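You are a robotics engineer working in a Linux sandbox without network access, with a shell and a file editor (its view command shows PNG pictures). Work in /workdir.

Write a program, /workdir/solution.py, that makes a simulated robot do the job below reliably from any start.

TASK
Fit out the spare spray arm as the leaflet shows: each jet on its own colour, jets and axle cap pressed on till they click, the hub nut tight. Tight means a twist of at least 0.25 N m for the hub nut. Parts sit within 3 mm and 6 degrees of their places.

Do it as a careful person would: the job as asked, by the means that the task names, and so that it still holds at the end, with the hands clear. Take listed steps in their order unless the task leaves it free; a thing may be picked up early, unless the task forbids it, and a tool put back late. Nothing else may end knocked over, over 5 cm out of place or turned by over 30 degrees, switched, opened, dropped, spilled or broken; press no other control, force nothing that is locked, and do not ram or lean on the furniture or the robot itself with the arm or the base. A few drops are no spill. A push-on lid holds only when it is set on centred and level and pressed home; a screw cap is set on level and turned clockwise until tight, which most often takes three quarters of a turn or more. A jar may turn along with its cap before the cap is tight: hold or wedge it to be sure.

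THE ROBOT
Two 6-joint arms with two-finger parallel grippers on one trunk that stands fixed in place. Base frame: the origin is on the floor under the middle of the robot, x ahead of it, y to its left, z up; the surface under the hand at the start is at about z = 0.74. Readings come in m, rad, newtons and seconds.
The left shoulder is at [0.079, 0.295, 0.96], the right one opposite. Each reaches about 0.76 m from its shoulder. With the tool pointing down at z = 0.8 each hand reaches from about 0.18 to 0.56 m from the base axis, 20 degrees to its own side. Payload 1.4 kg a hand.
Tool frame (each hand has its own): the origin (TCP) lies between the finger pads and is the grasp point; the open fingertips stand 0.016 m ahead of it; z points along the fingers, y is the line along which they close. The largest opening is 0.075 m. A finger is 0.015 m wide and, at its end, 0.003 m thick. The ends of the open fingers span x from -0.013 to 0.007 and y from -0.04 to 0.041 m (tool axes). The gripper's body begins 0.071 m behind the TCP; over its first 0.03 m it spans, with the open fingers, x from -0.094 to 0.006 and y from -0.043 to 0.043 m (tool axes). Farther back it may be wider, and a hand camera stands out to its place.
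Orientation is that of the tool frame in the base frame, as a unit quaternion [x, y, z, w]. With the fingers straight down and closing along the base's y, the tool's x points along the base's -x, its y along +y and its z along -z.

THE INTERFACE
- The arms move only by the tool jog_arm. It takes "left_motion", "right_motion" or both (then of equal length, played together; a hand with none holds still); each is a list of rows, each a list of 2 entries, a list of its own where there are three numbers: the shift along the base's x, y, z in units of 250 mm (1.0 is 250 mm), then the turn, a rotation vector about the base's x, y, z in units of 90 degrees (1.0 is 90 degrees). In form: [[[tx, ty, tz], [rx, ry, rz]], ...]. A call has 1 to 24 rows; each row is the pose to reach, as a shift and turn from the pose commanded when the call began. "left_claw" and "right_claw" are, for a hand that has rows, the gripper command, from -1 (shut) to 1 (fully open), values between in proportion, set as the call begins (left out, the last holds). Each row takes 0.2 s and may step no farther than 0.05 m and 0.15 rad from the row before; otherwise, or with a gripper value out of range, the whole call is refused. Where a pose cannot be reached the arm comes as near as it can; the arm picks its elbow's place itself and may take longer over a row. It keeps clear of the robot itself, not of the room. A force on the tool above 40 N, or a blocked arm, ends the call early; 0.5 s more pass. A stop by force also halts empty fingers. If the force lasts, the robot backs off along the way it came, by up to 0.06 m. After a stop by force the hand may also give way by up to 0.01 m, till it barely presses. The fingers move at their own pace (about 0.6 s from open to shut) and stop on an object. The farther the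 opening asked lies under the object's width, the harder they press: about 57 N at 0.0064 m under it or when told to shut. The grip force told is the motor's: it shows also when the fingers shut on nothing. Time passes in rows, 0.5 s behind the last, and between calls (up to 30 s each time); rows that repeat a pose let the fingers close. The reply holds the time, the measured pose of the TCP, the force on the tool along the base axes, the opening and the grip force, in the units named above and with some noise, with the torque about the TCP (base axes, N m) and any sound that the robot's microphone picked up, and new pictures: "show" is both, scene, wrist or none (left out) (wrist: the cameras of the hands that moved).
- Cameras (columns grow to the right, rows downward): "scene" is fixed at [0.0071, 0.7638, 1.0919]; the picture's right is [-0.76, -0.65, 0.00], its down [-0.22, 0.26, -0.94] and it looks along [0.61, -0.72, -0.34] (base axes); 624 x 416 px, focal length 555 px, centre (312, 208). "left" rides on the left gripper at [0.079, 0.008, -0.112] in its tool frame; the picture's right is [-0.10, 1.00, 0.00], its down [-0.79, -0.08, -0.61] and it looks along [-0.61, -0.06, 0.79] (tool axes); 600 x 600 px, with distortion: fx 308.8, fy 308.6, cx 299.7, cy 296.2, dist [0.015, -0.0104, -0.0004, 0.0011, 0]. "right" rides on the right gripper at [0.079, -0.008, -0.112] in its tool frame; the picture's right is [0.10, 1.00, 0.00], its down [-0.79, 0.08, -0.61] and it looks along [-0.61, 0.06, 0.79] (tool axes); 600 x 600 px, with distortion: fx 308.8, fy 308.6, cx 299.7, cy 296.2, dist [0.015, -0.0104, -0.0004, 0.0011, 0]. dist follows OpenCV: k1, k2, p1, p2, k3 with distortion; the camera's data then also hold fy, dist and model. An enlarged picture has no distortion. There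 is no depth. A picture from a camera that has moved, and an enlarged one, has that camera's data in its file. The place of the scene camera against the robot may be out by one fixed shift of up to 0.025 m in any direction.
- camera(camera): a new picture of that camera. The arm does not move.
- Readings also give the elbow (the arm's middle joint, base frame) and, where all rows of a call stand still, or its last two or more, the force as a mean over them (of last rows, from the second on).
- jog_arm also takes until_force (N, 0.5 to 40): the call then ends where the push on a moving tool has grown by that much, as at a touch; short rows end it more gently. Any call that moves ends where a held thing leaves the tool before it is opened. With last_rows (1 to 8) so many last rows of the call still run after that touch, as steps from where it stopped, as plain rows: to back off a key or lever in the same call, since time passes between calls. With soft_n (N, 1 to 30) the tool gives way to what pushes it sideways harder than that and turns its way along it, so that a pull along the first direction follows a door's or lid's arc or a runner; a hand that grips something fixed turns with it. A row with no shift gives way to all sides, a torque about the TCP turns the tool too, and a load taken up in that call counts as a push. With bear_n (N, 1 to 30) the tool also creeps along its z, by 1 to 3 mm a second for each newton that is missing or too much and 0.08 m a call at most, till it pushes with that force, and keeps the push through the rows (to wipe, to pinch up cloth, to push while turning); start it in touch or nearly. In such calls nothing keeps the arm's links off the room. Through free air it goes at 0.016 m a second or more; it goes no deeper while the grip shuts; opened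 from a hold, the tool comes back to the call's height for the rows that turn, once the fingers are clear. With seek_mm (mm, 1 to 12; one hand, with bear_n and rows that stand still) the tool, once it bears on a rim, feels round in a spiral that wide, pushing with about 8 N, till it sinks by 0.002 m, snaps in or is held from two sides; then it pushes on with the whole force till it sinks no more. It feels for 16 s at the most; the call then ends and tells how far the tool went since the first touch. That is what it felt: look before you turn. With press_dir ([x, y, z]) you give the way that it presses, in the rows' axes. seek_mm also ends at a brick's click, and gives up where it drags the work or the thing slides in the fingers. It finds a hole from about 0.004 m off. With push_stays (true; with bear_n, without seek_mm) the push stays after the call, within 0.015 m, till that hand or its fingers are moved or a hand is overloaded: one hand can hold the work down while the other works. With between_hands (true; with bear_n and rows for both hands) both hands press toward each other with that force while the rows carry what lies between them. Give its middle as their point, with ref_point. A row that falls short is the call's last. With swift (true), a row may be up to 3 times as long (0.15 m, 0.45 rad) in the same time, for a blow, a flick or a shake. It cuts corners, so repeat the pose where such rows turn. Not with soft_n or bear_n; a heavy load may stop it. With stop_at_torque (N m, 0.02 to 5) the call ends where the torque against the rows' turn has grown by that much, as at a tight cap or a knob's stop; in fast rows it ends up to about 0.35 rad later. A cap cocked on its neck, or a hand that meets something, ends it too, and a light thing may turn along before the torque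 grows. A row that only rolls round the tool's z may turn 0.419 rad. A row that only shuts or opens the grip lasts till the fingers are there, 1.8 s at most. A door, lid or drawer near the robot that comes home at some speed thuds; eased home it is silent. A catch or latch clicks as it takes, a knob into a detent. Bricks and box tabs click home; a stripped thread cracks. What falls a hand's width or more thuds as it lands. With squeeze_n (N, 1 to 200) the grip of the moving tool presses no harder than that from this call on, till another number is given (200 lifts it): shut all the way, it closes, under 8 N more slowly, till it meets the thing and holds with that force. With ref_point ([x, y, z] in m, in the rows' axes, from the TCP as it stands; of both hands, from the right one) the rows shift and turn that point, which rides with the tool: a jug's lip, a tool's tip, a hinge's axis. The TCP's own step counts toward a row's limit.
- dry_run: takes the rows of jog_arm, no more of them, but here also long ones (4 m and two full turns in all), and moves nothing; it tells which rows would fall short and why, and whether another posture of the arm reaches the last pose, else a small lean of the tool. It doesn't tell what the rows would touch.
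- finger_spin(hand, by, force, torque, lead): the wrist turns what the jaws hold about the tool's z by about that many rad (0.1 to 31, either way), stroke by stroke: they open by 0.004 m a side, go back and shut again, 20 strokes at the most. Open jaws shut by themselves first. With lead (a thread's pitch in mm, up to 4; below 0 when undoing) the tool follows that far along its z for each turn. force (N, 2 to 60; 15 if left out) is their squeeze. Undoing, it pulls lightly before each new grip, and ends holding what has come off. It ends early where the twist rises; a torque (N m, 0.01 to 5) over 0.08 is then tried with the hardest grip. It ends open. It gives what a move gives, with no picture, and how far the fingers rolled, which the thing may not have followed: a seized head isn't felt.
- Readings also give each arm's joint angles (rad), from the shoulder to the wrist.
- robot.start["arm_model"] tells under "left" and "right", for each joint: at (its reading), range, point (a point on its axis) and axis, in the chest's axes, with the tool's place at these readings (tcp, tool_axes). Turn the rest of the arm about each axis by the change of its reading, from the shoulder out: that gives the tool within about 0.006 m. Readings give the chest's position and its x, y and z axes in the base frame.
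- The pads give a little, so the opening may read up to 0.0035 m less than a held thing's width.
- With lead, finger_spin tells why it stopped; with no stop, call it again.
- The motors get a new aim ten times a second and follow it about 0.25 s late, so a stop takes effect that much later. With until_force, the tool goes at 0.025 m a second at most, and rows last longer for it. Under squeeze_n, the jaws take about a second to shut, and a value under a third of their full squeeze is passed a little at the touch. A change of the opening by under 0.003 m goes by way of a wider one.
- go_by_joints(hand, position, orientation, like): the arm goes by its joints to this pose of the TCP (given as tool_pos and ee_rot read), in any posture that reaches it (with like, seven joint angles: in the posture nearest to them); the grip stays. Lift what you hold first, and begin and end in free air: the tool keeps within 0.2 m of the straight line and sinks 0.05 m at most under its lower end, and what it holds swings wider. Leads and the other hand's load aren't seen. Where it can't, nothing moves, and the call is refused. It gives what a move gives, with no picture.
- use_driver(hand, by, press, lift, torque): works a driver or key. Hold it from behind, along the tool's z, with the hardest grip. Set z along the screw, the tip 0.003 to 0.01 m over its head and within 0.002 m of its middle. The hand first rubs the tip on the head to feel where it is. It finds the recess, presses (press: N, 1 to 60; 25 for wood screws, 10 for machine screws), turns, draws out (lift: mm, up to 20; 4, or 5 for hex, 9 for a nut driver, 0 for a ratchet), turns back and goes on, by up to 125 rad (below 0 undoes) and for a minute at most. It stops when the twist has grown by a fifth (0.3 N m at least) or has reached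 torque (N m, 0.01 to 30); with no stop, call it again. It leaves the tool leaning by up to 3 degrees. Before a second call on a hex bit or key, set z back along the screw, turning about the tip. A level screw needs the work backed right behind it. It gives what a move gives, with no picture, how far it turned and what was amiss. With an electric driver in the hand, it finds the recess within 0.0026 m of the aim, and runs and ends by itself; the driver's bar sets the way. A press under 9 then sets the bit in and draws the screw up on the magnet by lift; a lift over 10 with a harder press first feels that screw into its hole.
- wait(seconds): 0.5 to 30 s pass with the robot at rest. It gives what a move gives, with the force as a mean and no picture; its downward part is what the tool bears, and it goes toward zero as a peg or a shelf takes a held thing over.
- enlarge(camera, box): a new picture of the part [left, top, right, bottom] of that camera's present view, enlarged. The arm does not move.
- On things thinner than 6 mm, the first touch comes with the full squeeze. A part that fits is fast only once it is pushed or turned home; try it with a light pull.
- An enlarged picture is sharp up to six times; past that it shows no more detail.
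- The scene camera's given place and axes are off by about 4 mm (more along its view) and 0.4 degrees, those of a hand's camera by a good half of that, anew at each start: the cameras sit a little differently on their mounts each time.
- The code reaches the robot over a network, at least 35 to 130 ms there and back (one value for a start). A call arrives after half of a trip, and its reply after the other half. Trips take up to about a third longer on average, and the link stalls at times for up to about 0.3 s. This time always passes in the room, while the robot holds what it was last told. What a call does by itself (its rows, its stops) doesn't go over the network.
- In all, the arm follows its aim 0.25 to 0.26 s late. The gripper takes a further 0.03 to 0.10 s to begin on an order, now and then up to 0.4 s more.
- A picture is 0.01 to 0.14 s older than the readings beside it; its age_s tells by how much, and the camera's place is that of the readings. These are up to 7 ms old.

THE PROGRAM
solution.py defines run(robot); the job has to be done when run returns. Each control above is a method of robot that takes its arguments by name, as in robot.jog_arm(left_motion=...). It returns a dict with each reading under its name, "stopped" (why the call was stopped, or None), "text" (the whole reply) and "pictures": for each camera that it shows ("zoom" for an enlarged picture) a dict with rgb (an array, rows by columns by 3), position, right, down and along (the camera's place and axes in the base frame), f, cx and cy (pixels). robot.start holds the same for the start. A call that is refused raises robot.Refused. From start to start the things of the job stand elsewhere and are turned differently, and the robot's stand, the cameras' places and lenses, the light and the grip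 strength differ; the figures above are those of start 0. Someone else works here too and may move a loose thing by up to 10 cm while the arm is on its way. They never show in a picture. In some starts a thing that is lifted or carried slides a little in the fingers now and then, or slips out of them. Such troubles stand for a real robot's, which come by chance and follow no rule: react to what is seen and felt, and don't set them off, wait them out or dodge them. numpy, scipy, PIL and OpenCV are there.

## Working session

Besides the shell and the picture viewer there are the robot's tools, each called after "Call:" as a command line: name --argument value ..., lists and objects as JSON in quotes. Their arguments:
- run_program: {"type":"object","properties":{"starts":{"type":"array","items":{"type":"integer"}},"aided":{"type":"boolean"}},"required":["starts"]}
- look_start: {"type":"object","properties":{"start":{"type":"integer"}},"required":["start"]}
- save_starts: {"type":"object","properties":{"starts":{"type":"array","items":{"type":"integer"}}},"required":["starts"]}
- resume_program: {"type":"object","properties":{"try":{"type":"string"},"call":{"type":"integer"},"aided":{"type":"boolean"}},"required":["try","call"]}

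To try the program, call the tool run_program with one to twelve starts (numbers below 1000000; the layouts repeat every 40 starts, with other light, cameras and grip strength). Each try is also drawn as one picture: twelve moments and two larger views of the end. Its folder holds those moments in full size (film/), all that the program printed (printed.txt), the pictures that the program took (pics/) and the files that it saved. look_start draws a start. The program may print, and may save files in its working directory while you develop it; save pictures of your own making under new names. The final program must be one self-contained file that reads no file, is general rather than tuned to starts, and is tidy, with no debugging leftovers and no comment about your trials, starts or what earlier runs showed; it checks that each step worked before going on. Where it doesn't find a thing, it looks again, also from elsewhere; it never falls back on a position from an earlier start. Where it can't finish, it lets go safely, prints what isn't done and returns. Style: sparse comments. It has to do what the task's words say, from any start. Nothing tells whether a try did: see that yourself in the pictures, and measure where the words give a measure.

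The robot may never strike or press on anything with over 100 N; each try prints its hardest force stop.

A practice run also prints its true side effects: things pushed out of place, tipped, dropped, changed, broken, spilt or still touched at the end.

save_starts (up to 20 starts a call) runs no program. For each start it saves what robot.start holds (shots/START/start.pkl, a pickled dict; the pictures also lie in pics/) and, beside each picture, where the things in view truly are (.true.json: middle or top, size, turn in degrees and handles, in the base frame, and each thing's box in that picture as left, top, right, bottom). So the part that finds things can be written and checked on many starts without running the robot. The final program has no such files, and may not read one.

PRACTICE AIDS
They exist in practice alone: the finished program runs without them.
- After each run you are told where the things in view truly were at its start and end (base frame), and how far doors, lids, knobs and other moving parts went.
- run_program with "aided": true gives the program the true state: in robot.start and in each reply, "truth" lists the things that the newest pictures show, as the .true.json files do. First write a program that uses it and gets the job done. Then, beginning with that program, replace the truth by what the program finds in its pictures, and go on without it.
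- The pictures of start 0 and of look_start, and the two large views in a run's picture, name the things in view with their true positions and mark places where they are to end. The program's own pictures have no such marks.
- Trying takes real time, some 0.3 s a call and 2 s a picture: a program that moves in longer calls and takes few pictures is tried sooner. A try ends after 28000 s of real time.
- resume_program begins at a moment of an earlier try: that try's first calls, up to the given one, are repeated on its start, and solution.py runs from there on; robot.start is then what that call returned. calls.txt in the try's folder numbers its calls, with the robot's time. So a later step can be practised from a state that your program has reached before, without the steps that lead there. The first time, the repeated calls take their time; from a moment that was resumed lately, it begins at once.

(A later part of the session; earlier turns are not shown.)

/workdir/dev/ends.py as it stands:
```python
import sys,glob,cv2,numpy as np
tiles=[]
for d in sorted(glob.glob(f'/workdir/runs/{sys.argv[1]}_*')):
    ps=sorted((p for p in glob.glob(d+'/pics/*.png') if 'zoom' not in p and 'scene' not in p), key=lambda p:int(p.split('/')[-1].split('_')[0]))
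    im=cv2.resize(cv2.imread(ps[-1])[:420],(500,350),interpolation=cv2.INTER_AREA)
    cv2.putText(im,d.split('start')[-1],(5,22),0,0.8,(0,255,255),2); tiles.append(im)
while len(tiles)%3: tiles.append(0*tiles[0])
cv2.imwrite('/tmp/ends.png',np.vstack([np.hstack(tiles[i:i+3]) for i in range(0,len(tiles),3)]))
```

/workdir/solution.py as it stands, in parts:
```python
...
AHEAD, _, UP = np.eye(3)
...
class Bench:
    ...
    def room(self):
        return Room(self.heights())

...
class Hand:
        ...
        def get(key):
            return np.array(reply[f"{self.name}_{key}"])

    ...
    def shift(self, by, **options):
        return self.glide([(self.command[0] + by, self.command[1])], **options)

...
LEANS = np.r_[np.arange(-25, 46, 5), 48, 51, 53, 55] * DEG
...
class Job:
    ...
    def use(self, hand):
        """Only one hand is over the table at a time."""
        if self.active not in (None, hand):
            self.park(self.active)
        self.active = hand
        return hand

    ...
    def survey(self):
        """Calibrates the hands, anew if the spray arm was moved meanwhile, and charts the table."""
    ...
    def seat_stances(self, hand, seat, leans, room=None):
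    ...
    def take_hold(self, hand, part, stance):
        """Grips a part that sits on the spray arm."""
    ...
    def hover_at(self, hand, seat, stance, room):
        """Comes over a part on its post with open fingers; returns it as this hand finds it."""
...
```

View /tmp/ends.png

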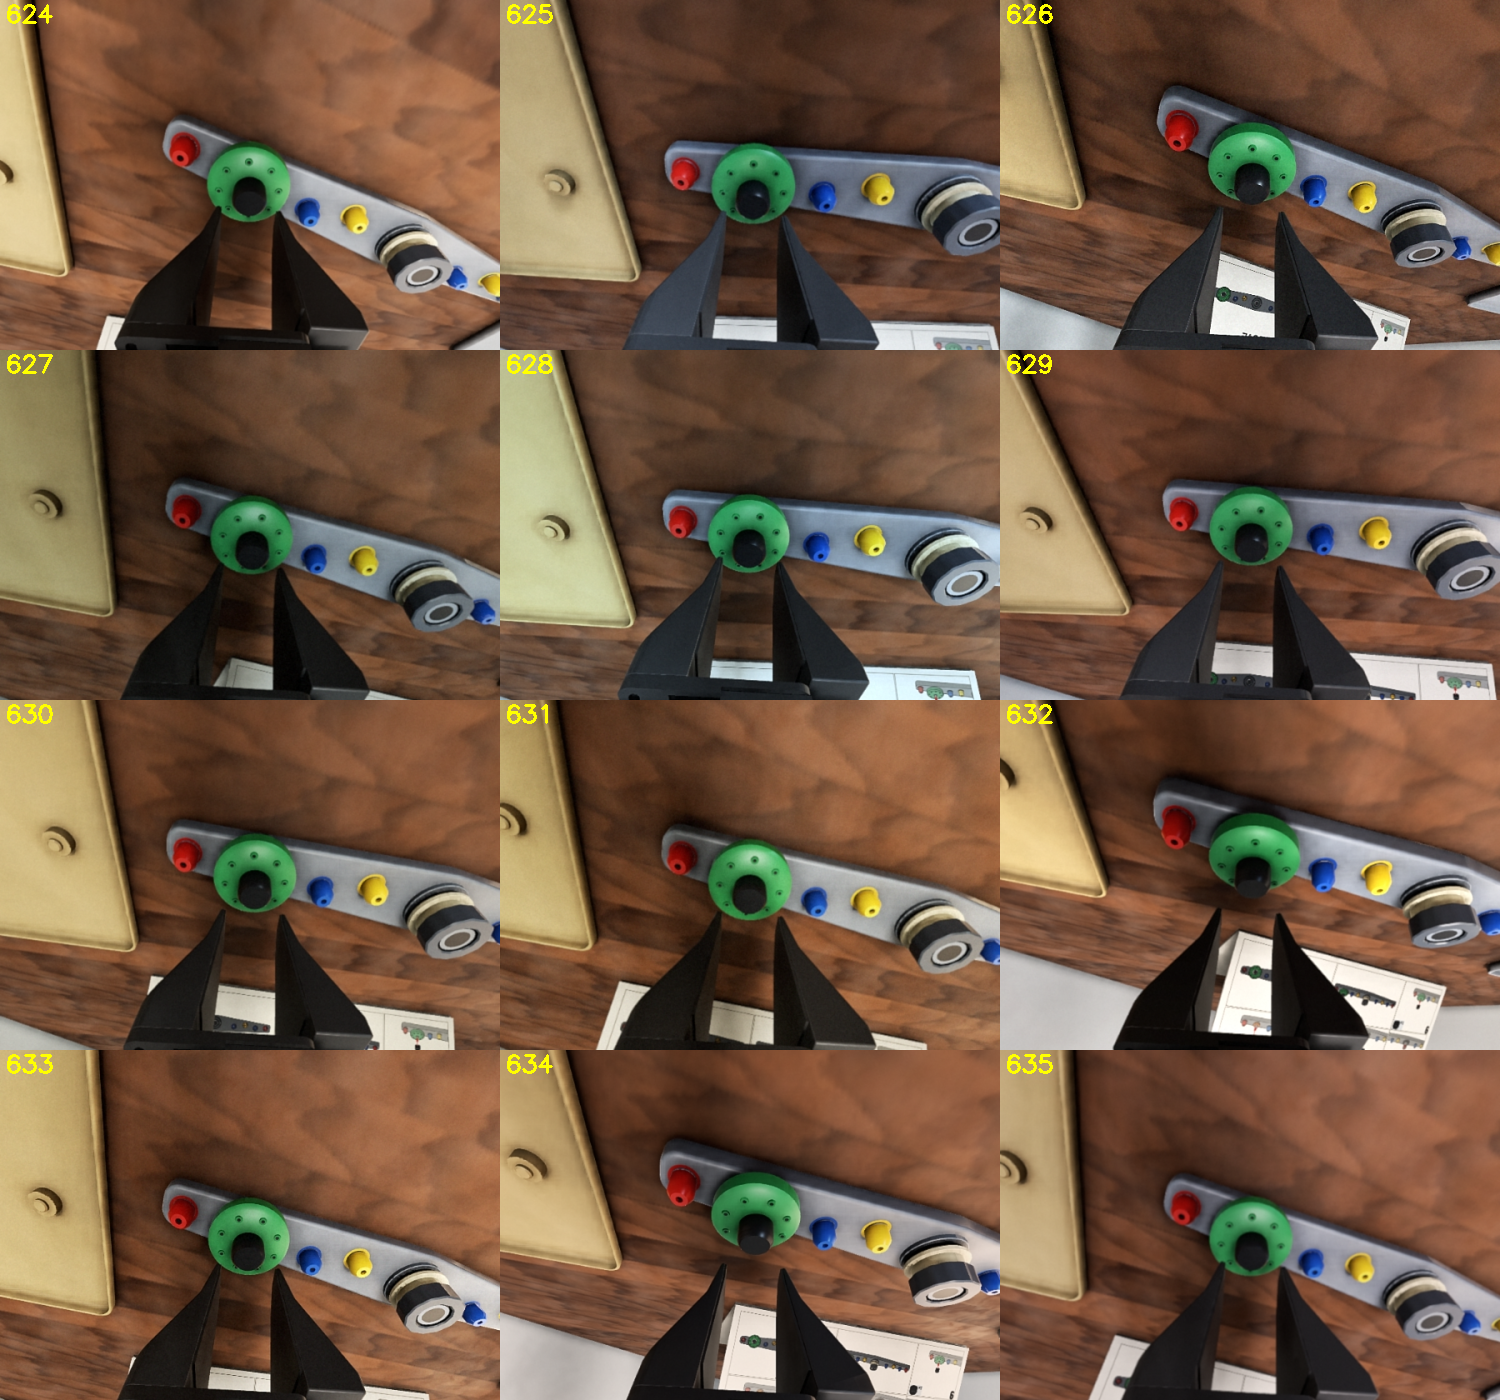

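View /tmp/s.png

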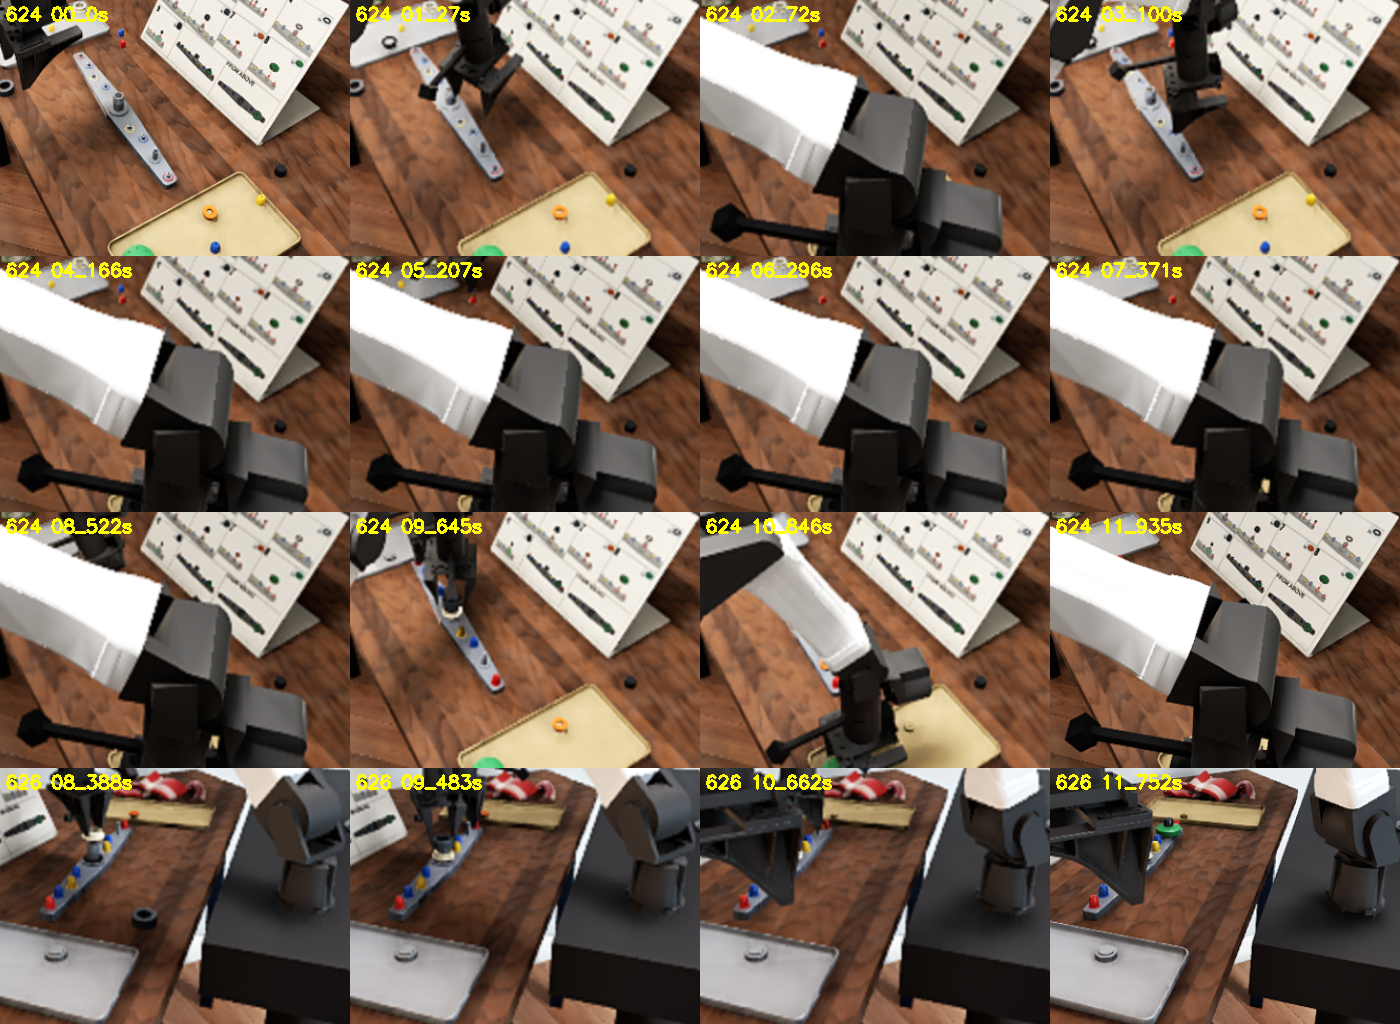

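Call:
run_program --starts '[676,677,678,679,681,688,689,693,702,705]'

```text
start 676: the program ran to its end; ended at 864 s after 615 calls; force stops 0; side effects: none; picture: runs/036_start676/film.png
truly, at the start (base frame, m): spare spray arm middle [0.373, -0.092, 0.766], turned -90.0 degrees; hub seal middle [0.313, 0.207, 0.755], turned -90.0 degrees; bearing bush middle [0.479, 0.401, 0.746], turned 84.0 degrees; thrust washer middle [0.394, -0.41, 0.754], turned -88.0 degrees; spray disc middle [0.239, -0.284, 0.747], turned -160.0 degrees; red spray jet middle [0.207, 0.367, 0.748], turned -118.0 degrees; blue spray jet middle [0.56, 0.159, 0.748], turned 134.0 degrees; yellow spray jet middle [0.489, -0.285, 0.748], turned -44.0 degrees; blue spray jet middle [0.177, -0.006, 0.748], turned 119.0 degrees; yellow spray jet middle [0.523, 0.255, 0.748], turned -43.0 degrees; blue spray jet middle [0.494, -0.503, 0.752], turned 58.0 degrees; red spray jet middle [0.259, 0.127, 0.748], turned 132.0 degrees; hub nut middle [0.197, 0.084, 0.748], turned -42.0 degrees; axle cap middle [0.579, -0.496, 0.748], turned 8.0 degrees; grey narrow tray middle [0.348, 0.243, 0.747], turned -90.0 degrees; beige narrow tray middle [0.356, -0.449, 0.747], turned -88.0 degrees
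truly, at the end (base frame, m): spare spray arm middle [0.372, -0.091, 0.766], turned -92.0 degrees; hub seal middle [0.371, -0.091, 0.763], turned -104.0 degrees; bearing bush middle [0.372, -0.091, 0.772], turned 36.0 degrees; spray disc middle [0.366, -0.24, 0.77], turned 176.0 degrees; red spray jet middle [0.365, -0.289, 0.766], turned 166.0 degrees; blue spray jet middle [0.38, -0.019, 0.766], turned 103.0 degrees; yellow spray jet middle [0.364, -0.151, 0.766], turned -42.0 degrees; blue spray jet middle [0.38, 0.064, 0.766], turned 88.0 degrees; yellow spray jet middle [0.372, 0.024, 0.766], turned -66.0 degrees; blue spray jet middle [0.373, -0.188, 0.766], turned 64.0 degrees; red spray jet middle [0.379, 0.104, 0.766], turned 104.0 degrees; hub nut middle [0.372, -0.091, 0.786], turned -52.0 degrees; axle cap middle [0.366, -0.241, 0.786], turned 39.0 degrees; green glass cloth middle [0.334, 0.46, 0.764], its own corners [[0.379, 0.504, 0.743], [0.345, 0.399, 0.741], [0.392, 0.416, 0.773], [0.308, 0.571, 0.741]], 20% lying open; red tea towel middle [0.367, -0.619, 0.76], its own corners [[0.25, -0.624, 0.741], [0.342, -0.659, 0.741], [0.496, -0.568, 0.741], [0.403, -0.649, 0.774]], 17% lying open; beige narrow tray middle [0.356, -0.449, 0.747], turned -88.0 degrees

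start 677: the program ran to its end; ended at 821 s after 599 calls; force stops 0; side effects: none; picture: runs/036_start677/film.png
truly, at the start (base frame, m): spare spray arm middle [0.409, -0.057, 0.766], turned -90.0 degrees; hub seal middle [0.356, 0.235, 0.755], turned -93.0 degrees; bearing bush middle [0.242, 0.136, 0.746], turned -52.0 degrees; thrust washer middle [0.423, -0.354, 0.754], turned -90.0 degrees; spray disc middle [0.206, -0.178, 0.747], turned -11.0 degrees; red spray jet middle [0.23, 0.068, 0.748], turned -33.0 degrees; blue spray jet middle [0.298, 0.377, 0.748], turned -122.0 degrees; yellow spray jet middle [0.279, -0.342, 0.752], turned 124.0 degrees; blue spray jet middle [0.315, 0.136, 0.748], turned -7.0 degrees; yellow spray jet middle [0.265, 0.328, 0.752], turned 102.0 degrees; blue spray jet middle [0.38, -0.447, 0.752], turned 62.0 degrees; red spray jet middle [0.677, 0.268, 0.748], turned 7.0 degrees; hub nut middle [0.234, 0.414, 0.748], turned -45.0 degrees; axle cap middle [0.579, -0.399, 0.748], turned 33.0 degrees; beige narrow tray middle [0.383, -0.392, 0.747], turned -90.0 degrees; grey narrow tray middle [0.393, 0.269, 0.747], turned -93.0 degrees
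truly, at the end (base frame, m): spare spray arm middle [0.407, -0.058, 0.766], turned -91.0 degrees; hub seal middle [0.407, -0.058, 0.763], turned -109.0 degrees; bearing bush middle [0.407, -0.058, 0.772], turned -88.0 degrees; spray disc middle [0.403, -0.208, 0.77], turned -67.0 degrees; red spray jet middle [0.412, 0.137, 0.766], turned -24.0 degrees; blue spray jet middle [0.415, 0.014, 0.766], turned 160.0 degrees; yellow spray jet middle [0.399, -0.118, 0.766], turned 151.0 degrees; blue spray jet middle [0.414, 0.097, 0.766], turned -5.0 degrees; yellow spray jet middle [0.406, 0.057, 0.766], turned 88.0 degrees; blue spray jet middle [0.41, -0.155, 0.766], turned 74.0 degrees; red spray jet middle [0.402, -0.256, 0.766], turned -50.0 degrees; hub nut middle [0.407, -0.058, 0.786], turned -70.0 degrees; axle cap middle [0.403, -0.208, 0.786], turned 58.0 degrees; green glass cloth middle [0.37, 0.496, 0.764], its own corners [[0.415, 0.539, 0.743], [0.381, 0.435, 0.741], [0.427, 0.451, 0.773], [0.343, 0.606, 0.741]], 20% lying open; red tea towel middle [0.402, -0.584, 0.76], its own corners [[0.285, -0.589, 0.741], [0.377, -0.624, 0.741], [0.531, -0.533, 0.741], [0.438, -0.614, 0.774]], 17% lying open; beige narrow tray middle [0.383, -0.391, 0.747], turned -90.0 degrees

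start 678: the program ran to its end; ended at 758 s after 601 calls; force stops 0; side effects: none; picture: runs/036_start678/film.png
truly, at the start (base frame, m): spare spray arm middle [0.444, 0.049, 0.766], turned -90.0 degrees; hub seal middle [0.384, 0.349, 0.755], turned -90.0 degrees; bearing bush middle [0.26, 0.525, 0.746], turned -74.0 degrees; thrust washer middle [0.476, -0.268, 0.754], turned -84.0 degrees; spray disc middle [0.391, -0.308, 0.751], turned 147.0 degrees; red spray jet middle [0.243, 0.162, 0.748], turned -37.0 degrees; blue spray jet middle [0.494, 0.274, 0.748], turned -39.0 degrees; yellow spray jet middle [0.387, -0.386, 0.752], turned 67.0 degrees; blue spray jet middle [0.375, 0.512, 0.748], turned -162.0 degrees; yellow spray jet middle [0.313, 0.319, 0.752], turned 37.0 degrees; blue spray jet middle [0.317, -0.353, 0.752], turned -114.0 degrees; red spray jet middle [0.607, 0.259, 0.748], turned -141.0 degrees; hub nut middle [0.279, 0.234, 0.748], turned -106.0 degrees; axle cap middle [0.341, -0.269, 0.752], turned 13.0 degrees; grey narrow tray middle [0.419, 0.385, 0.747], turned -90.0 degrees; beige narrow tray middle [0.44, -0.31, 0.747], turned -84.0 degrees
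truly, at the end (base frame, m): spare spray arm middle [0.45, 0.049, 0.766], turned -92.0 degrees; hub seal middle [0.45, 0.049, 0.763], turned -125.0 degrees; bearing bush middle [0.45, 0.049, 0.772], turned -128.0 degrees; spray disc middle [0.446, -0.101, 0.77], turned -155.0 degrees; red spray jet middle [0.444, -0.149, 0.766], turned -95.0 degrees; blue spray jet middle [0.459, 0.121, 0.766], turned -74.0 degrees; yellow spray jet middle [0.442, -0.011, 0.766], turned -26.0 degrees; blue spray jet middle [0.458, 0.204, 0.766], turned -162.0 degrees; yellow spray jet middle [0.45, 0.164, 0.766], turned -65.0 degrees; blue spray jet middle [0.452, -0.048, 0.766], turned -99.0 degrees; red spray jet middle [0.457, 0.244, 0.766], turned -147.0 degrees; hub nut middle [0.45, 0.049, 0.786], turned -95.0 degrees; axle cap middle [0.446, -0.101, 0.786], turned 24.0 degrees; green glass cloth middle [0.405, 0.602, 0.764], its own corners [[0.45, 0.645, 0.743], [0.416, 0.541, 0.741], [0.462, 0.557, 0.772], [0.378, 0.713, 0.741]], 20% lying open; red tea towel middle [0.438, -0.478, 0.76], its own corners [[0.321, -0.483, 0.741], [0.413, -0.518, 0.741], [0.566, -0.427, 0.741], [0.474, -0.508, 0.774]], 17% lying open; grey narrow tray middle [0.419, 0.385, 0.747], turned -90.0 degrees

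start 679: the program ran to its end; ended at 1033 s after 743 calls; force stops 0; side effects: none; picture: runs/036_start679/film.png
truly, at the start (base frame, m): spare spray arm middle [0.55, -0.127, 0.766], turned -90.0 degrees; hub seal middle [0.501, 0.169, 0.755], turned -93.0 degrees; bearing bush middle [0.371, 0.371, 0.746], turned -20.0 degrees; thrust washer middle [0.556, -0.417, 0.754], turned -78.0 degrees; spray disc middle [0.511, -0.476, 0.751], turned 57.0 degrees; red spray jet middle [0.433, 0.325, 0.748], turned -172.0 degrees; blue spray jet middle [0.402, 0.272, 0.752], turned 114.0 degrees; yellow spray jet middle [0.694, -0.473, 0.748], turned -161.0 degrees; blue spray jet middle [0.655, 0.248, 0.752], turned -113.0 degrees; yellow spray jet middle [0.35, 0.25, 0.748], turned 33.0 degrees; blue spray jet middle [0.373, -0.375, 0.748], turned -3.0 degrees; red spray jet middle [0.738, 0.285, 0.748], turned -158.0 degrees; hub nut middle [0.397, 0.025, 0.748], turned 120.0 degrees; axle cap middle [0.373, -0.269, 0.748], turned -179.0 degrees; grey narrow tray middle [0.538, 0.204, 0.747], turned -93.0 degrees
truly, at the end (base frame, m): spare spray arm middle [0.553, -0.127, 0.766], turned -92.0 degrees; hub seal middle [0.553, -0.127, 0.763], turned -73.0 degrees; bearing bush middle [0.553, -0.127, 0.772], turned -30.0 degrees; spray disc middle [0.547, -0.277, 0.77], turned 21.0 degrees; red spray jet middle [0.56, 0.068, 0.766], turned 178.0 degrees; blue spray jet middle [0.561, 0.028, 0.766], turned 104.0 degrees; yellow spray jet middle [0.553, -0.012, 0.766], turned 17.0 degrees; blue spray jet middle [0.561, -0.055, 0.766], turned 29.0 degrees; red spray jet middle [0.545, -0.325, 0.766], turned 148.0 degrees; hub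 nut middle [0.553, -0.127, 0.786], turned 92.0 degrees; axle cap middle [0.547, -0.277, 0.786], turned 177.0 degrees; green glass cloth middle [0.511, 0.425, 0.764], its own corners [[0.556, 0.468, 0.743], [0.522, 0.364, 0.741], [0.569, 0.381, 0.773], [0.484, 0.536, 0.741]], 20% lying open; beige narrow tray middle [0.524, -0.462, 0.747], turned -78.0 degrees; red tea towel middle [0.544, -0.655, 0.76], its own corners [[0.427, -0.66, 0.741], [0.519, -0.694, 0.741], [0.672, -0.603, 0.741], [0.58, -0.685, 0.774]], 17% lying open

start 681: the program ran to its end; ended at 901 s after 649 calls; force stops 0; side effects: none; picture: runs/036_start681/film.png
truly, at the start (base frame, m): spare spray arm middle [0.515, -0.092, 0.766], turned -90.0 degrees; hub seal middle [0.454, 0.207, 0.755], turned -90.0 degrees; bearing bush middle [0.608, 0.223, 0.75], turned 49.0 degrees; thrust washer middle [0.529, -0.389, 0.754], turned -90.0 degrees; spray disc middle [0.351, -0.296, 0.747], turned -130.0 degrees; red spray jet middle [0.353, 0.116, 0.748], turned -152.0 degrees; blue spray jet middle [0.696, 0.285, 0.748], turned -24.0 degrees; yellow spray jet middle [0.432, -0.325, 0.748], turned -22.0 degrees; blue spray jet middle [0.438, 0.145, 0.748], turned 52.0 degrees; yellow spray jet middle [0.541, 0.244, 0.752], turned 41.0 degrees; blue spray jet middle [0.709, -0.523, 0.748], turned -175.0 degrees; red spray jet middle [0.333, 0.068, 0.748], turned -53.0 degrees; hub nut middle [0.383, 0.28, 0.752], turned 8.0 degrees; axle cap middle [0.325, -0.423, 0.748], turned -6.0 degrees; beige narrow tray middle [0.489, -0.427, 0.747], turned -90.0 degrees; grey narrow tray middle [0.489, 0.243, 0.747], turned -90.0 degrees
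truly, at the end (base frame, m): spare spray arm middle [0.524, -0.102, 0.766], turned -94.0 degrees; hub seal middle [0.524, -0.102, 0.763], turned -124.0 degrees; bearing bush middle [0.524, -0.102, 0.772], turned 14.0 degrees; spray disc middle [0.514, -0.252, 0.77], turned 175.0 degrees; red spray jet middle [0.512, -0.3, 0.766], turned 171.0 degrees; blue spray jet middle [0.535, -0.031, 0.766], turned -50.0 degrees; yellow spray jet middle [0.515, -0.162, 0.766], turned -7.0 degrees; blue spray jet middle [0.537, 0.052, 0.766], turned 110.0 degrees; yellow spray jet middle [0.528, 0.013, 0.766], turned 23.0 degrees; blue spray jet middle [0.523, -0.199, 0.766], turned -117.0 degrees; red spray jet middle [0.537, 0.092, 0.766], turned -37.0 degrees; hub nut middle [0.524, -0.102, 0.786], turned -47.0 degrees; axle cap middle [0.515, -0.252, 0.786], turned 0.0 degrees; green glass cloth middle [0.476, 0.46, 0.764], its own corners [[0.521, 0.504, 0.743], [0.487, 0.399, 0.741], [0.533, 0.416, 0.773], [0.449, 0.571, 0.741]], 20% lying open; beige narrow tray middle [0.489, -0.427, 0.747], turned -90.0 degrees; red tea towel middle [0.509, -0.619, 0.76], its own corners [[0.392, -0.624, 0.741], [0.483, -0.659, 0.741], [0.637, -0.568, 0.741], [0.544, -0.649, 0.774]], 17% lying open

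start 688: the program ran to its end; ended at 755 s after 591 calls; force stops 0; side effects: none; picture: runs/036_start688/film.png
truly, at the start (base frame, m): spare spray arm middle [0.373, -0.021, 0.766], turned -90.0 degrees; hub seal middle [0.315, 0.283, 0.755], turned -93.0 degrees; bearing bush middle [0.388, 0.332, 0.75], turned -47.0 degrees; thrust washer middle [0.396, -0.343, 0.754], turned -86.0 degrees; spray disc middle [0.575, -0.364, 0.747], turned -55.0 degrees; red spray jet middle [0.224, 0.169, 0.748], turned 31.0 degrees; blue spray jet middle [0.188, 0.102, 0.748], turned -153.0 degrees; yellow spray jet middle [0.506, -0.246, 0.748], turned 47.0 degrees; blue spray jet middle [0.195, 0.206, 0.748], turned 139.0 degrees; yellow spray jet middle [0.484, 0.192, 0.748], turned -78.0 degrees; blue spray jet middle [0.228, -0.29, 0.748], turned -148.0 degrees; red spray jet middle [0.309, 0.441, 0.748], turned 178.0 degrees; hub nut middle [0.46, 0.293, 0.752], turned -36.0 degrees; axle cap middle [0.475, -0.397, 0.752], turned -64.0 degrees; grey narrow tray middle [0.352, 0.317, 0.747], turned -93.0 degrees; spray arm leaflet middle [0.657, -0.019, 0.873], turned -97.0 degrees
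truly, at the end (base frame, m): spare spray arm middle [0.367, -0.019, 0.766], turned -93.0 degrees; hub seal middle [0.367, -0.019, 0.763], turned -120.0 degrees; bearing bush middle [0.367, -0.019, 0.772], turned -92.0 degrees; spray disc middle [0.36, -0.169, 0.77], turned -94.0 degrees; red spray jet middle [0.376, 0.176, 0.766], turned 67.0 degrees; blue spray jet middle [0.377, 0.136, 0.766], turned -165.0 degrees; blue spray jet middle [0.376, 0.053, 0.766], turned 114.0 degrees; yellow spray jet middle [0.368, 0.096, 0.766], turned -92.0 degrees; blue spray jet middle [0.367, -0.116, 0.766], turned -176.0 degrees; red spray jet middle [0.358, -0.216, 0.766], turned 65.0 degrees; hub nut middle [0.367, -0.019, 0.786], turned -83.0 degrees; axle cap middle [0.36, -0.168, 0.786], turned -53.0 degrees; green glass cloth middle [0.334, 0.531, 0.764], its own corners [[0.379, 0.575, 0.742], [0.345, 0.47, 0.741], [0.392, 0.487, 0.773], [0.308, 0.642, 0.741]], 20% lying open; red tea towel middle [0.367, -0.549, 0.76], its own corners [[0.25, -0.554, 0.741], [0.342, -0.588, 0.741], [0.496, -0.497, 0.741], [0.403, -0.579, 0.774]], 17% lying open; beige narrow tray middle [0.359, -0.384, 0.747], turned -86.0 degrees; grey narrow tray middle [0.352, 0.317, 0.747], turned -93.0 degrees

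start 689: the program ran to its end; ended at 934 s after 668 calls; force stops 0; side effects: none; picture: runs/036_start689/film.png
truly, at the start (base frame, m): spare spray arm middle [0.515, -0.161, 0.766], turned -88.0 degrees; hub seal middle [0.454, 0.137, 0.755], turned -90.0 degrees; bearing bush middle [0.307, -0.039, 0.746], turned 59.0 degrees; thrust washer middle [0.529, -0.46, 0.754], turned -90.0 degrees; spray disc middle [0.377, -0.497, 0.751], turned -124.0 degrees; red spray jet middle [0.672, -0.007, 0.748], turned -54.0 degrees; blue spray jet middle [0.512, 0.222, 0.752], turned 50.0 degrees; yellow spray jet middle [0.319, -0.404, 0.748], turned 82.0 degrees; blue spray jet middle [0.553, 0.241, 0.752], turned 27.0 degrees; yellow spray jet middle [0.339, 0.066, 0.748], turned 119.0 degrees; blue spray jet middle [0.717, -0.548, 0.748], turned 70.0 degrees; red spray jet middle [0.33, 0.17, 0.748], turned -60.0 degrees; hub nut middle [0.376, 0.011, 0.748], turned -139.0 degrees; axle cap middle [0.493, -0.436, 0.752], turned -129.0 degrees; green glass cloth middle [0.476, 0.39, 0.764], its own corners [[0.521, 0.433, 0.743], [0.487, 0.328, 0.741], [0.533, 0.345, 0.773], [0.449, 0.5, 0.741]], 20% lying open; grey narrow tray middle [0.489, 0.173, 0.747], turned -90.0 degrees
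truly, at the end (base frame, m): spare spray arm middle [0.52, -0.167, 0.766], turned -91.0 degrees; hub seal middle [0.52, -0.167, 0.763], turned -127.0 degrees; bearing bush middle [0.52, -0.167, 0.772], turned 35.0 degrees; spray disc middle [0.518, -0.317, 0.77], turned -67.0 degrees; red spray jet middle [0.518, -0.365, 0.766], turned -101.0 degrees; blue spray jet middle [0.525, -0.012, 0.766], turned 13.0 degrees; yellow spray jet middle [0.513, -0.227, 0.766], turned 119.0 degrees; blue spray jet middle [0.527, -0.095, 0.767], turned 76.0 degrees; yellow spray jet middle [0.517, -0.052, 0.766], turned 96.0 degrees; red spray jet middle [0.522, 0.028, 0.766], turned -71.0 degrees; hub nut middle [0.52, -0.167, 0.786], turned -170.0 degrees; axle cap middle [0.518, -0.317, 0.786], turned -51.0 degrees; beige narrow tray middle [0.489, -0.498, 0.747], turned -90.0 degrees; green glass cloth middle [0.476, 0.39, 0.764], its own corners [[0.521, 0.433, 0.743], [0.487, 0.328, 0.741], [0.533, 0.345, 0.773], [0.449, 0.5, 0.741]], 20% lying open; red tea towel middle [0.509, -0.69, 0.76], its own corners [[0.392, -0.695, 0.741], [0.483, -0.73, 0.741], [0.637, -0.639, 0.741], [0.544, -0.72, 0.774]], 17% lying open

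start 693: the program ran to its end; ended at 918 s after 674 calls; force stops 0; side effects: none; picture: runs/036_start693/film.png
truly, at the start (base frame, m): spare spray arm middle [0.479, 0.014, 0.766], turned -90.0 degrees; hub seal middle [0.419, 0.313, 0.755], turned -90.0 degrees; bearing bush middle [0.418, 0.465, 0.746], turned -146.0 degrees; thrust washer middle [0.494, -0.283, 0.754], turned -90.0 degrees; spray disc middle [0.401, -0.211, 0.747], turned -43.0 degrees; red spray jet middle [0.58, 0.237, 0.748], turned 141.0 degrees; blue spray jet middle [0.626, 0.338, 0.748], turned -155.0 degrees; yellow spray jet middle [0.361, -0.172, 0.748], turned 9.0 degrees; blue spray jet middle [0.287, 0.495, 0.748], turned -68.0 degrees; yellow spray jet middle [0.639, 0.407, 0.748], turned -173.0 degrees; blue spray jet middle [0.655, -0.253, 0.748], turned 60.0 degrees; red spray jet middle [0.605, 0.17, 0.748], turned -80.0 degrees; hub nut middle [0.296, 0.151, 0.748], turned 158.0 degrees; axle cap middle [0.291, -0.214, 0.748], turned 69.0 degrees; grey narrow tray middle [0.454, 0.349, 0.747], turned -90.0 degrees; beige narrow tray middle [0.454, -0.321, 0.747], turned -90.0 degrees
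truly, at the end (base frame, m): spare spray arm middle [0.485, 0.008, 0.766], turned -93.0 degrees; hub seal middle [0.485, 0.007, 0.763], turned -117.0 degrees; bearing bush middle [0.484, 0.007, 0.772], turned 147.0 degrees; spray disc middle [0.477, -0.142, 0.77], turned -151.0 degrees; blue spray jet middle [0.495, 0.162, 0.766], turned -165.0 degrees; yellow spray jet middle [0.476, -0.052, 0.766], turned 55.0 degrees; blue spray jet middle [0.494, 0.079, 0.766], turned -129.0 degrees; yellow spray jet middle [0.486, 0.123, 0.766], turned 169.0 degrees; blue spray jet middle [0.485, -0.09, 0.766], turned 81.0 degrees; red spray jet middle [0.494, 0.202, 0.766], turned -71.0 degrees; hub nut middle [0.485, 0.008, 0.786], turned 162.0 degrees; axle cap middle [0.477, -0.142, 0.786], turned 41.0 degrees; green glass cloth middle [0.441, 0.566, 0.764], its own corners [[0.485, 0.61, 0.743], [0.451, 0.505, 0.741], [0.498, 0.521, 0.771], [0.414, 0.677, 0.741]], 20% lying open; red tea towel middle [0.473, -0.513, 0.76], its own corners [[0.356, -0.518, 0.741], [0.448, -0.553, 0.741], [0.602, -0.462, 0.741], [0.509, -0.543, 0.774]], 17% lying open; grey narrow tray middle [0.454, 0.35, 0.747], turned -90.0 degrees; beige narrow tray middle [0.454, -0.321, 0.747], turned -90.0 degrees

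start 702: the program ran to its end; ended at 914 s after 683 calls; force stops 0; side effects: none; picture: runs/036_start702/film.png
truly, at the start (base frame, m): spare spray arm middle [0.515, -0.163, 0.766], turned -90.0 degrees; hub seal middle [0.495, 0.178, 0.755], turned -104.0 degrees; bearing bush middle [0.358, 0.056, 0.746], turned -171.0 degrees; thrust washer middle [0.532, -0.46, 0.754], turned -86.0 degrees; spray disc middle [0.477, -0.509, 0.751], turned -178.0 degrees; red spray jet middle [0.592, 0.069, 0.748], turned -165.0 degrees; blue spray jet middle [0.451, 0.247, 0.752], turned -25.0 degrees; yellow spray jet middle [0.716, -0.548, 0.748], turned 100.0 degrees; blue spray jet middle [0.305, 0.163, 0.748], turned 20.0 degrees; yellow spray jet middle [0.337, 0.272, 0.748], turned 4.0 degrees; blue spray jet middle [0.611, -0.473, 0.752], turned -33.0 degrees; red spray jet middle [0.636, 0.136, 0.752], turned -17.0 degrees; hub nut middle [0.335, -0.037, 0.748], turned -106.0 degrees; axle cap middle [0.655, -0.625, 0.748], turned -120.0 degrees; grey narrow tray middle [0.538, 0.205, 0.747], turned -104.0 degrees; beige narrow tray middle [0.495, -0.5, 0.747], turned -86.0 degrees
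truly, at the end (base frame, m): spare spray arm middle [0.518, -0.163, 0.766], turned -93.0 degrees; hub seal middle [0.519, -0.163, 0.763], turned -145.0 degrees; bearing bush middle [0.518, -0.163, 0.772], turned 162.0 degrees; spray disc middle [0.509, -0.313, 0.77], turned 148.0 degrees; red spray jet middle [0.53, 0.032, 0.766], turned -164.0 degrees; blue spray jet middle [0.529, -0.091, 0.766], turned -61.0 degrees; yellow spray jet middle [0.509, -0.222, 0.766], turned 127.0 degrees; blue spray jet middle [0.531, -0.008, 0.766], turned -13.0 degrees; yellow spray jet middle [0.521, -0.048, 0.766], turned -2.0 degrees; blue spray jet middle [0.517, -0.26, 0.766], turned -13.0 degrees; red spray jet middle [0.506, -0.361, 0.766], turned -77.0 degrees; hub nut middle [0.518, -0.163, 0.786], turned -148.0 degrees; axle cap middle [0.509, -0.313, 0.786], turned -82.0 degrees; green glass cloth middle [0.476, 0.39, 0.764], its own corners [[0.521, 0.433, 0.743], [0.487, 0.328, 0.741], [0.533, 0.345, 0.773], [0.449, 0.5, 0.741]], 20% lying open; beige narrow tray middle [0.495, -0.497, 0.747], turned -86.0 degrees; red tea towel middle [0.509, -0.69, 0.76], its own corners [[0.391, -0.695, 0.741], [0.483, -0.73, 0.741], [0.637, -0.639, 0.741], [0.544, -0.72, 0.774]], 17% lying open

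start 705: the program ran to its end; ended at 890 s after 639 calls; force stops 0; side effects: none; picture: runs/036_start705/film.png
truly, at the start (base frame, m): spare spray arm middle [0.515, -0.163, 0.766], turned -90.0 degrees; hub seal middle [0.454, 0.137, 0.755], turned -90.0 degrees; bearing bush middle [0.674, 0.072, 0.746], turned -174.0 degrees; thrust washer middle [0.529, -0.46, 0.754], turned -90.0 degrees; spray disc middle [0.42, -0.543, 0.751], turned -68.0 degrees; red spray jet middle [0.731, 0.227, 0.748], turned 167.0 degrees; blue spray jet middle [0.75, 0.117, 0.748], turned -3.0 degrees; yellow spray jet middle [0.621, -0.347, 0.748], turned 69.0 degrees; blue spray jet middle [0.581, 0.218, 0.752], turned -176.0 degrees; yellow spray jet middle [0.352, -0.044, 0.748], turned 83.0 degrees; blue spray jet middle [0.655, -0.401, 0.748], turned -176.0 degrees; red spray jet middle [0.328, 0.246, 0.748], turned 118.0 degrees; hub nut middle [0.332, 0.022, 0.748], turned -16.0 degrees; axle cap middle [0.337, -0.343, 0.748], turned -152.0 degrees; green glass cloth middle [0.476, 0.39, 0.764], its own corners [[0.521, 0.433, 0.743], [0.487, 0.328, 0.741], [0.533, 0.345, 0.773], [0.449, 0.5, 0.741]], 20% lying open; beige narrow tray middle [0.489, -0.498, 0.747], turned -90.0 degrees
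truly, at the end (base frame, m): spare spray arm middle [0.519, -0.171, 0.766], turned -93.0 degrees; hub seal middle [0.519, -0.172, 0.763], turned -136.0 degrees; bearing bush middle [0.519, -0.171, 0.772], turned 156.0 degrees; spray disc middle [0.513, -0.321, 0.77], turned -40.0 degrees; red spray jet middle [0.51, -0.369, 0.766], turned 102.0 degrees; blue spray jet middle [0.528, -0.099, 0.766], turned -23.0 degrees; yellow spray jet middle [0.51, -0.231, 0.766], turned 81.0 degrees; blue spray jet middle [0.529, -0.016, 0.766], turned 159.0 degrees; yellow spray jet middle [0.52, -0.056, 0.766], turned 68.0 degrees; blue spray jet middle [0.52, -0.268, 0.766], turned -163.0 degrees; red spray jet middle [0.527, 0.024, 0.766], turned 116.0 degrees; hub nut middle [0.519, -0.171, 0.786], turned -54.0 degrees; axle cap middle [0.512, -0.321, 0.786], turned -146.0 degrees; beige narrow tray middle [0.489, -0.498, 0.747], turned -90.0 degrees; green glass cloth middle [0.476, 0.39, 0.764], its own corners [[0.521, 0.433, 0.743], [0.487, 0.328, 0.741], [0.533, 0.345, 0.773], [0.449, 0.5, 0.741]], 20% lying open; red tea towel middle [0.509, -0.69, 0.76], its own corners [[0.392, -0.695, 0.741], [0.483, -0.73, 0.741], [0.637, -0.639, 0.741], [0.544, -0.72, 0.774]], 17% lying open
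```

```bash
cd /workdir; cat runs/036_*/printed.txt | wc -c; python3 dev/ends.py 036; cp solution.py dev/final_033.py; python3 - <<'E'
L=[l.split() for l in open('/workdir/runs/036_start689/calls.txt')]
out=''
for l in L[38:215]:
    k={'jog_arm':'j','camera':'C','enlarge':'Z'}[l[3]]
    out+= f' {k}{l[0]}@{float(l[1]):.0f} ' if k=='Z' else k
print(out)
E
grep -hE 'push_home . seat\[(red|blue|yellow) jet.*= True' runs/029_*/log.txt runs/032_*/log.txt | grep -oE 'TRUE\([^)]*\)' | awk -F, '{print $3}' | sort | uniq -c; grep -hE 'height_on . seat\[(red|blue|yellow) jet' runs/029_*/log.txt runs/032_*/log.txt | grep -oE 'TRUE\([^)]*\)' | awk -F, '{print $3}' | sort | uniq -c
```

```text
0
CjjCj Z44@108 jjjjjj Z51@119 CjjjjjCjjjjjjjjjjC Z70@134 jCj Z74@141 jjjjjjj Z82@155 CjjjjjCjjjjjjjjjjjC Z102@171 jjjjCj Z109@191 jjjjjj Z116@202 CjjjjjCjjjjjjjjjjC Z135@216 jjjjCj Z142@236 jjjjjjjj Z151@253 CjjjjjCjjjjjjjjjjjjjjjjC Z176@276 jjjjCj Z183@296 jjjjjj Z190@306 CjjjjCjjjjjjjjjjjC Z209@321 jjCj Z214@332 j
      1 17.0)
    163 18.0)
      1 17.0)
    163 18.0)
```

View /tmp/ends.png

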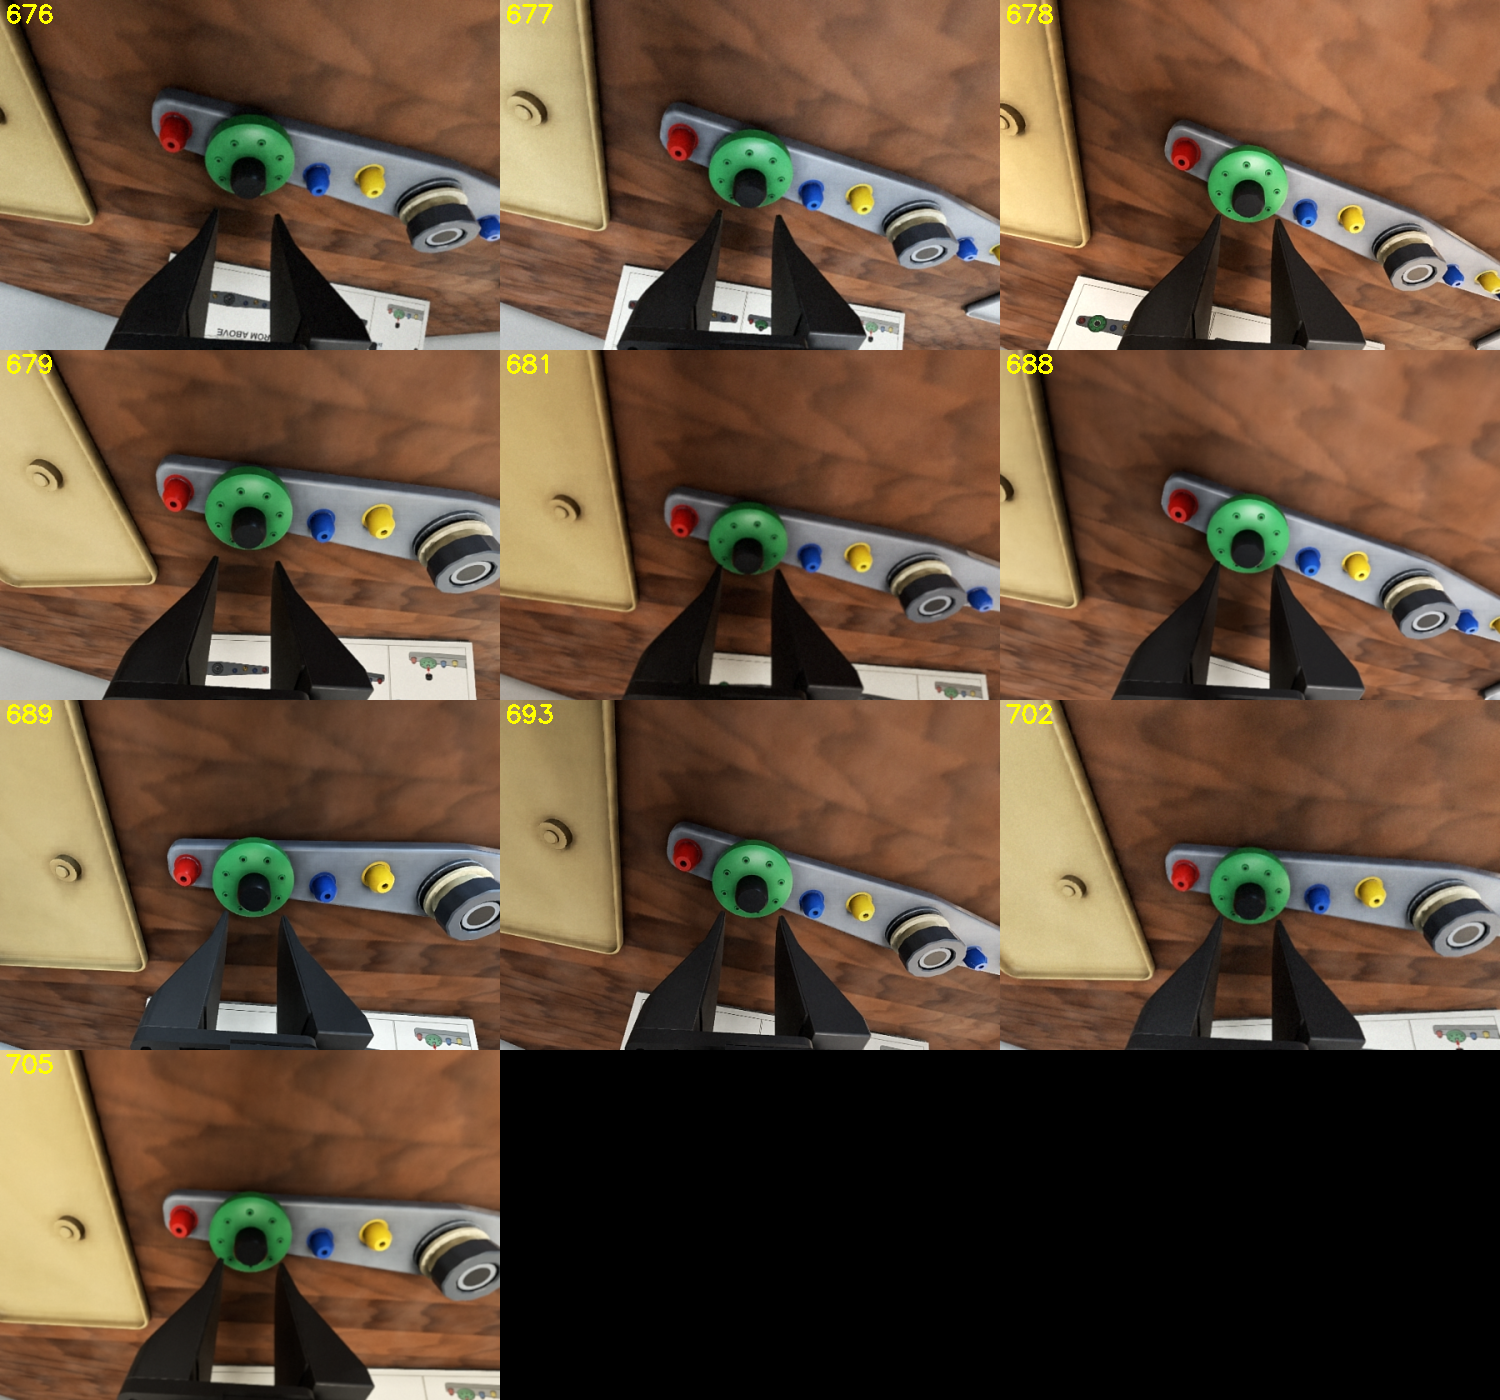

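```bash
cd /workdir; cat > dev/pull.py <<'E'


def run(robot):
    class Resumed:
        def __getattr__(self, name):
            return getattr(robot, name)

    def show(label):
        reply = robot.camera(camera="right")
        things = reply["truth"]
        things = things.get("things", things) if isinstance(things, dict) else things
        print(label, "tool z", reply["right_tool_pos"][2], "Fz", reply["right_contact_force"][2], "gap", reply["right_finger_gap"])
        for t in things:
            s = str(t if not isinstance(things, dict) else (t, things[t]))
            if "blue" in s or "spare" in s or "nut" in s:
                print("   ", s[:90])

    r = Resumed()
    left, start = robot.camera(camera="left"), dict(robot.camera(camera="right"))
    start["pictures"] = {**left["pictures"], **start["pictures"]}
    r.start = start
    job = Job(r)
    for seat in job.bench.seats:
        seat.filled, seat.level = True, seat.foot
    job.survey()
    hand, seat = job.use(job.hands[1]), job.bench.seats[3]
    stance = job.seat_stances(hand, seat, LEANS)[0][1]
    part = job.hover_at(hand, seat, stance, job.bench.room())
    show("before")
    job.take_hold(hand, part, stance)
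    show("gripped")
    for i in range(3):
        hand.shift(UP * 0.005, step=0.002)
        show(f"pulled {5 * i + 5}")
E
cat src/*.py dev/pull.py > solution.py
```

```text
(no output)
```

Call:
resume_program --try "036_start689" --call 668 --aided true

```text
start 689: the program crashed; ended at 935 s after 2 calls; force stops 0; side effects: none; picture: runs/037_start689/film.png
truly, at the start (base frame, m): spare spray arm middle [0.515, -0.161, 0.766], turned -88.0 degrees; hub seal middle [0.454, 0.137, 0.755], turned -90.0 degrees; bearing bush middle [0.307, -0.039, 0.746], turned 59.0 degrees; thrust washer middle [0.529, -0.46, 0.754], turned -90.0 degrees; spray disc middle [0.377, -0.497, 0.751], turned -124.0 degrees; red spray jet middle [0.672, -0.007, 0.748], turned -54.0 degrees; blue spray jet middle [0.512, 0.222, 0.752], turned 50.0 degrees; yellow spray jet middle [0.319, -0.404, 0.748], turned 82.0 degrees; blue spray jet middle [0.553, 0.241, 0.752], turned 27.0 degrees; yellow spray jet middle [0.339, 0.066, 0.748], turned 119.0 degrees; blue spray jet middle [0.717, -0.548, 0.748], turned 70.0 degrees; red spray jet middle [0.33, 0.17, 0.748], turned -60.0 degrees; hub nut middle [0.376, 0.011, 0.748], turned -139.0 degrees; axle cap middle [0.493, -0.436, 0.752], turned -129.0 degrees; green glass cloth middle [0.476, 0.39, 0.764], its own corners [[0.521, 0.433, 0.743], [0.487, 0.328, 0.741], [0.533, 0.345, 0.773], [0.449, 0.5, 0.741]], 20% lying open; grey narrow tray middle [0.489, 0.173, 0.747], turned -90.0 degrees
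truly, at the end (base frame, m): spare spray arm middle [0.52, -0.167, 0.766], turned -91.0 degrees; bearing bush middle [0.52, -0.167, 0.772], turned 35.0 degrees; spray disc middle [0.518, -0.317, 0.77], turned -67.0 degrees; red spray jet middle [0.518, -0.365, 0.766], turned -101.0 degrees; blue spray jet middle [0.525, -0.012, 0.766], turned 13.0 degrees; yellow spray jet middle [0.513, -0.227, 0.766], turned 119.0 degrees; blue spray jet middle [0.527, -0.095, 0.767], turned 76.0 degrees; yellow spray jet middle [0.517, -0.052, 0.766], turned 96.0 degrees; red spray jet middle [0.522, 0.028, 0.766], turned -71.0 degrees; hub nut middle [0.52, -0.167, 0.786], turned -170.0 degrees; axle cap middle [0.518, -0.317, 0.786], turned -51.0 degrees; beige narrow tray middle [0.489, -0.498, 0.747], turned -90.0 degrees; green glass cloth middle [0.476, 0.39, 0.764], its own corners [[0.521, 0.433, 0.743], [0.487, 0.328, 0.741], [0.533, 0.345, 0.773], [0.449, 0.5, 0.741]], 20% lying open; red tea towel middle [0.509, -0.69, 0.76], its own corners [[0.392, -0.695, 0.741], [0.483, -0.73, 0.741], [0.637, -0.639, 0.741], [0.544, -0.72, 0.774]], 17% lying open
Traceback (most recent call last):
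  File "solution.py", line 2059, in run
    job = Job(r)
  File "solution.py", line 1425, in __init__
    self.hands = [Hand(robot, name, self.calibration) for name in ("left", "right")]
                  ~~~~^^^^^^^^^^^^^^^^^^^^^^^^^^^^^^^
  File "solution.py", line 1173, in __init__
    self.read(robot.start)
    ~~~~~~~~~^^^^^^^^^^^^^
  File "solution.py", line 1185, in read
    self.reading = get("tool_pos"), Rotation.from_quat(get("ee_rot")).as_matrix()
                   ~~~^^^^^^^^^^^^
  File "solution.py", line 1182, in get
    return np.array(reply[f"{self.name}_{key}"])
                    ~~~~~^^^^^^^^^^^^^^^^^^^^^^
KeyError: 'left_tool_pos'
```

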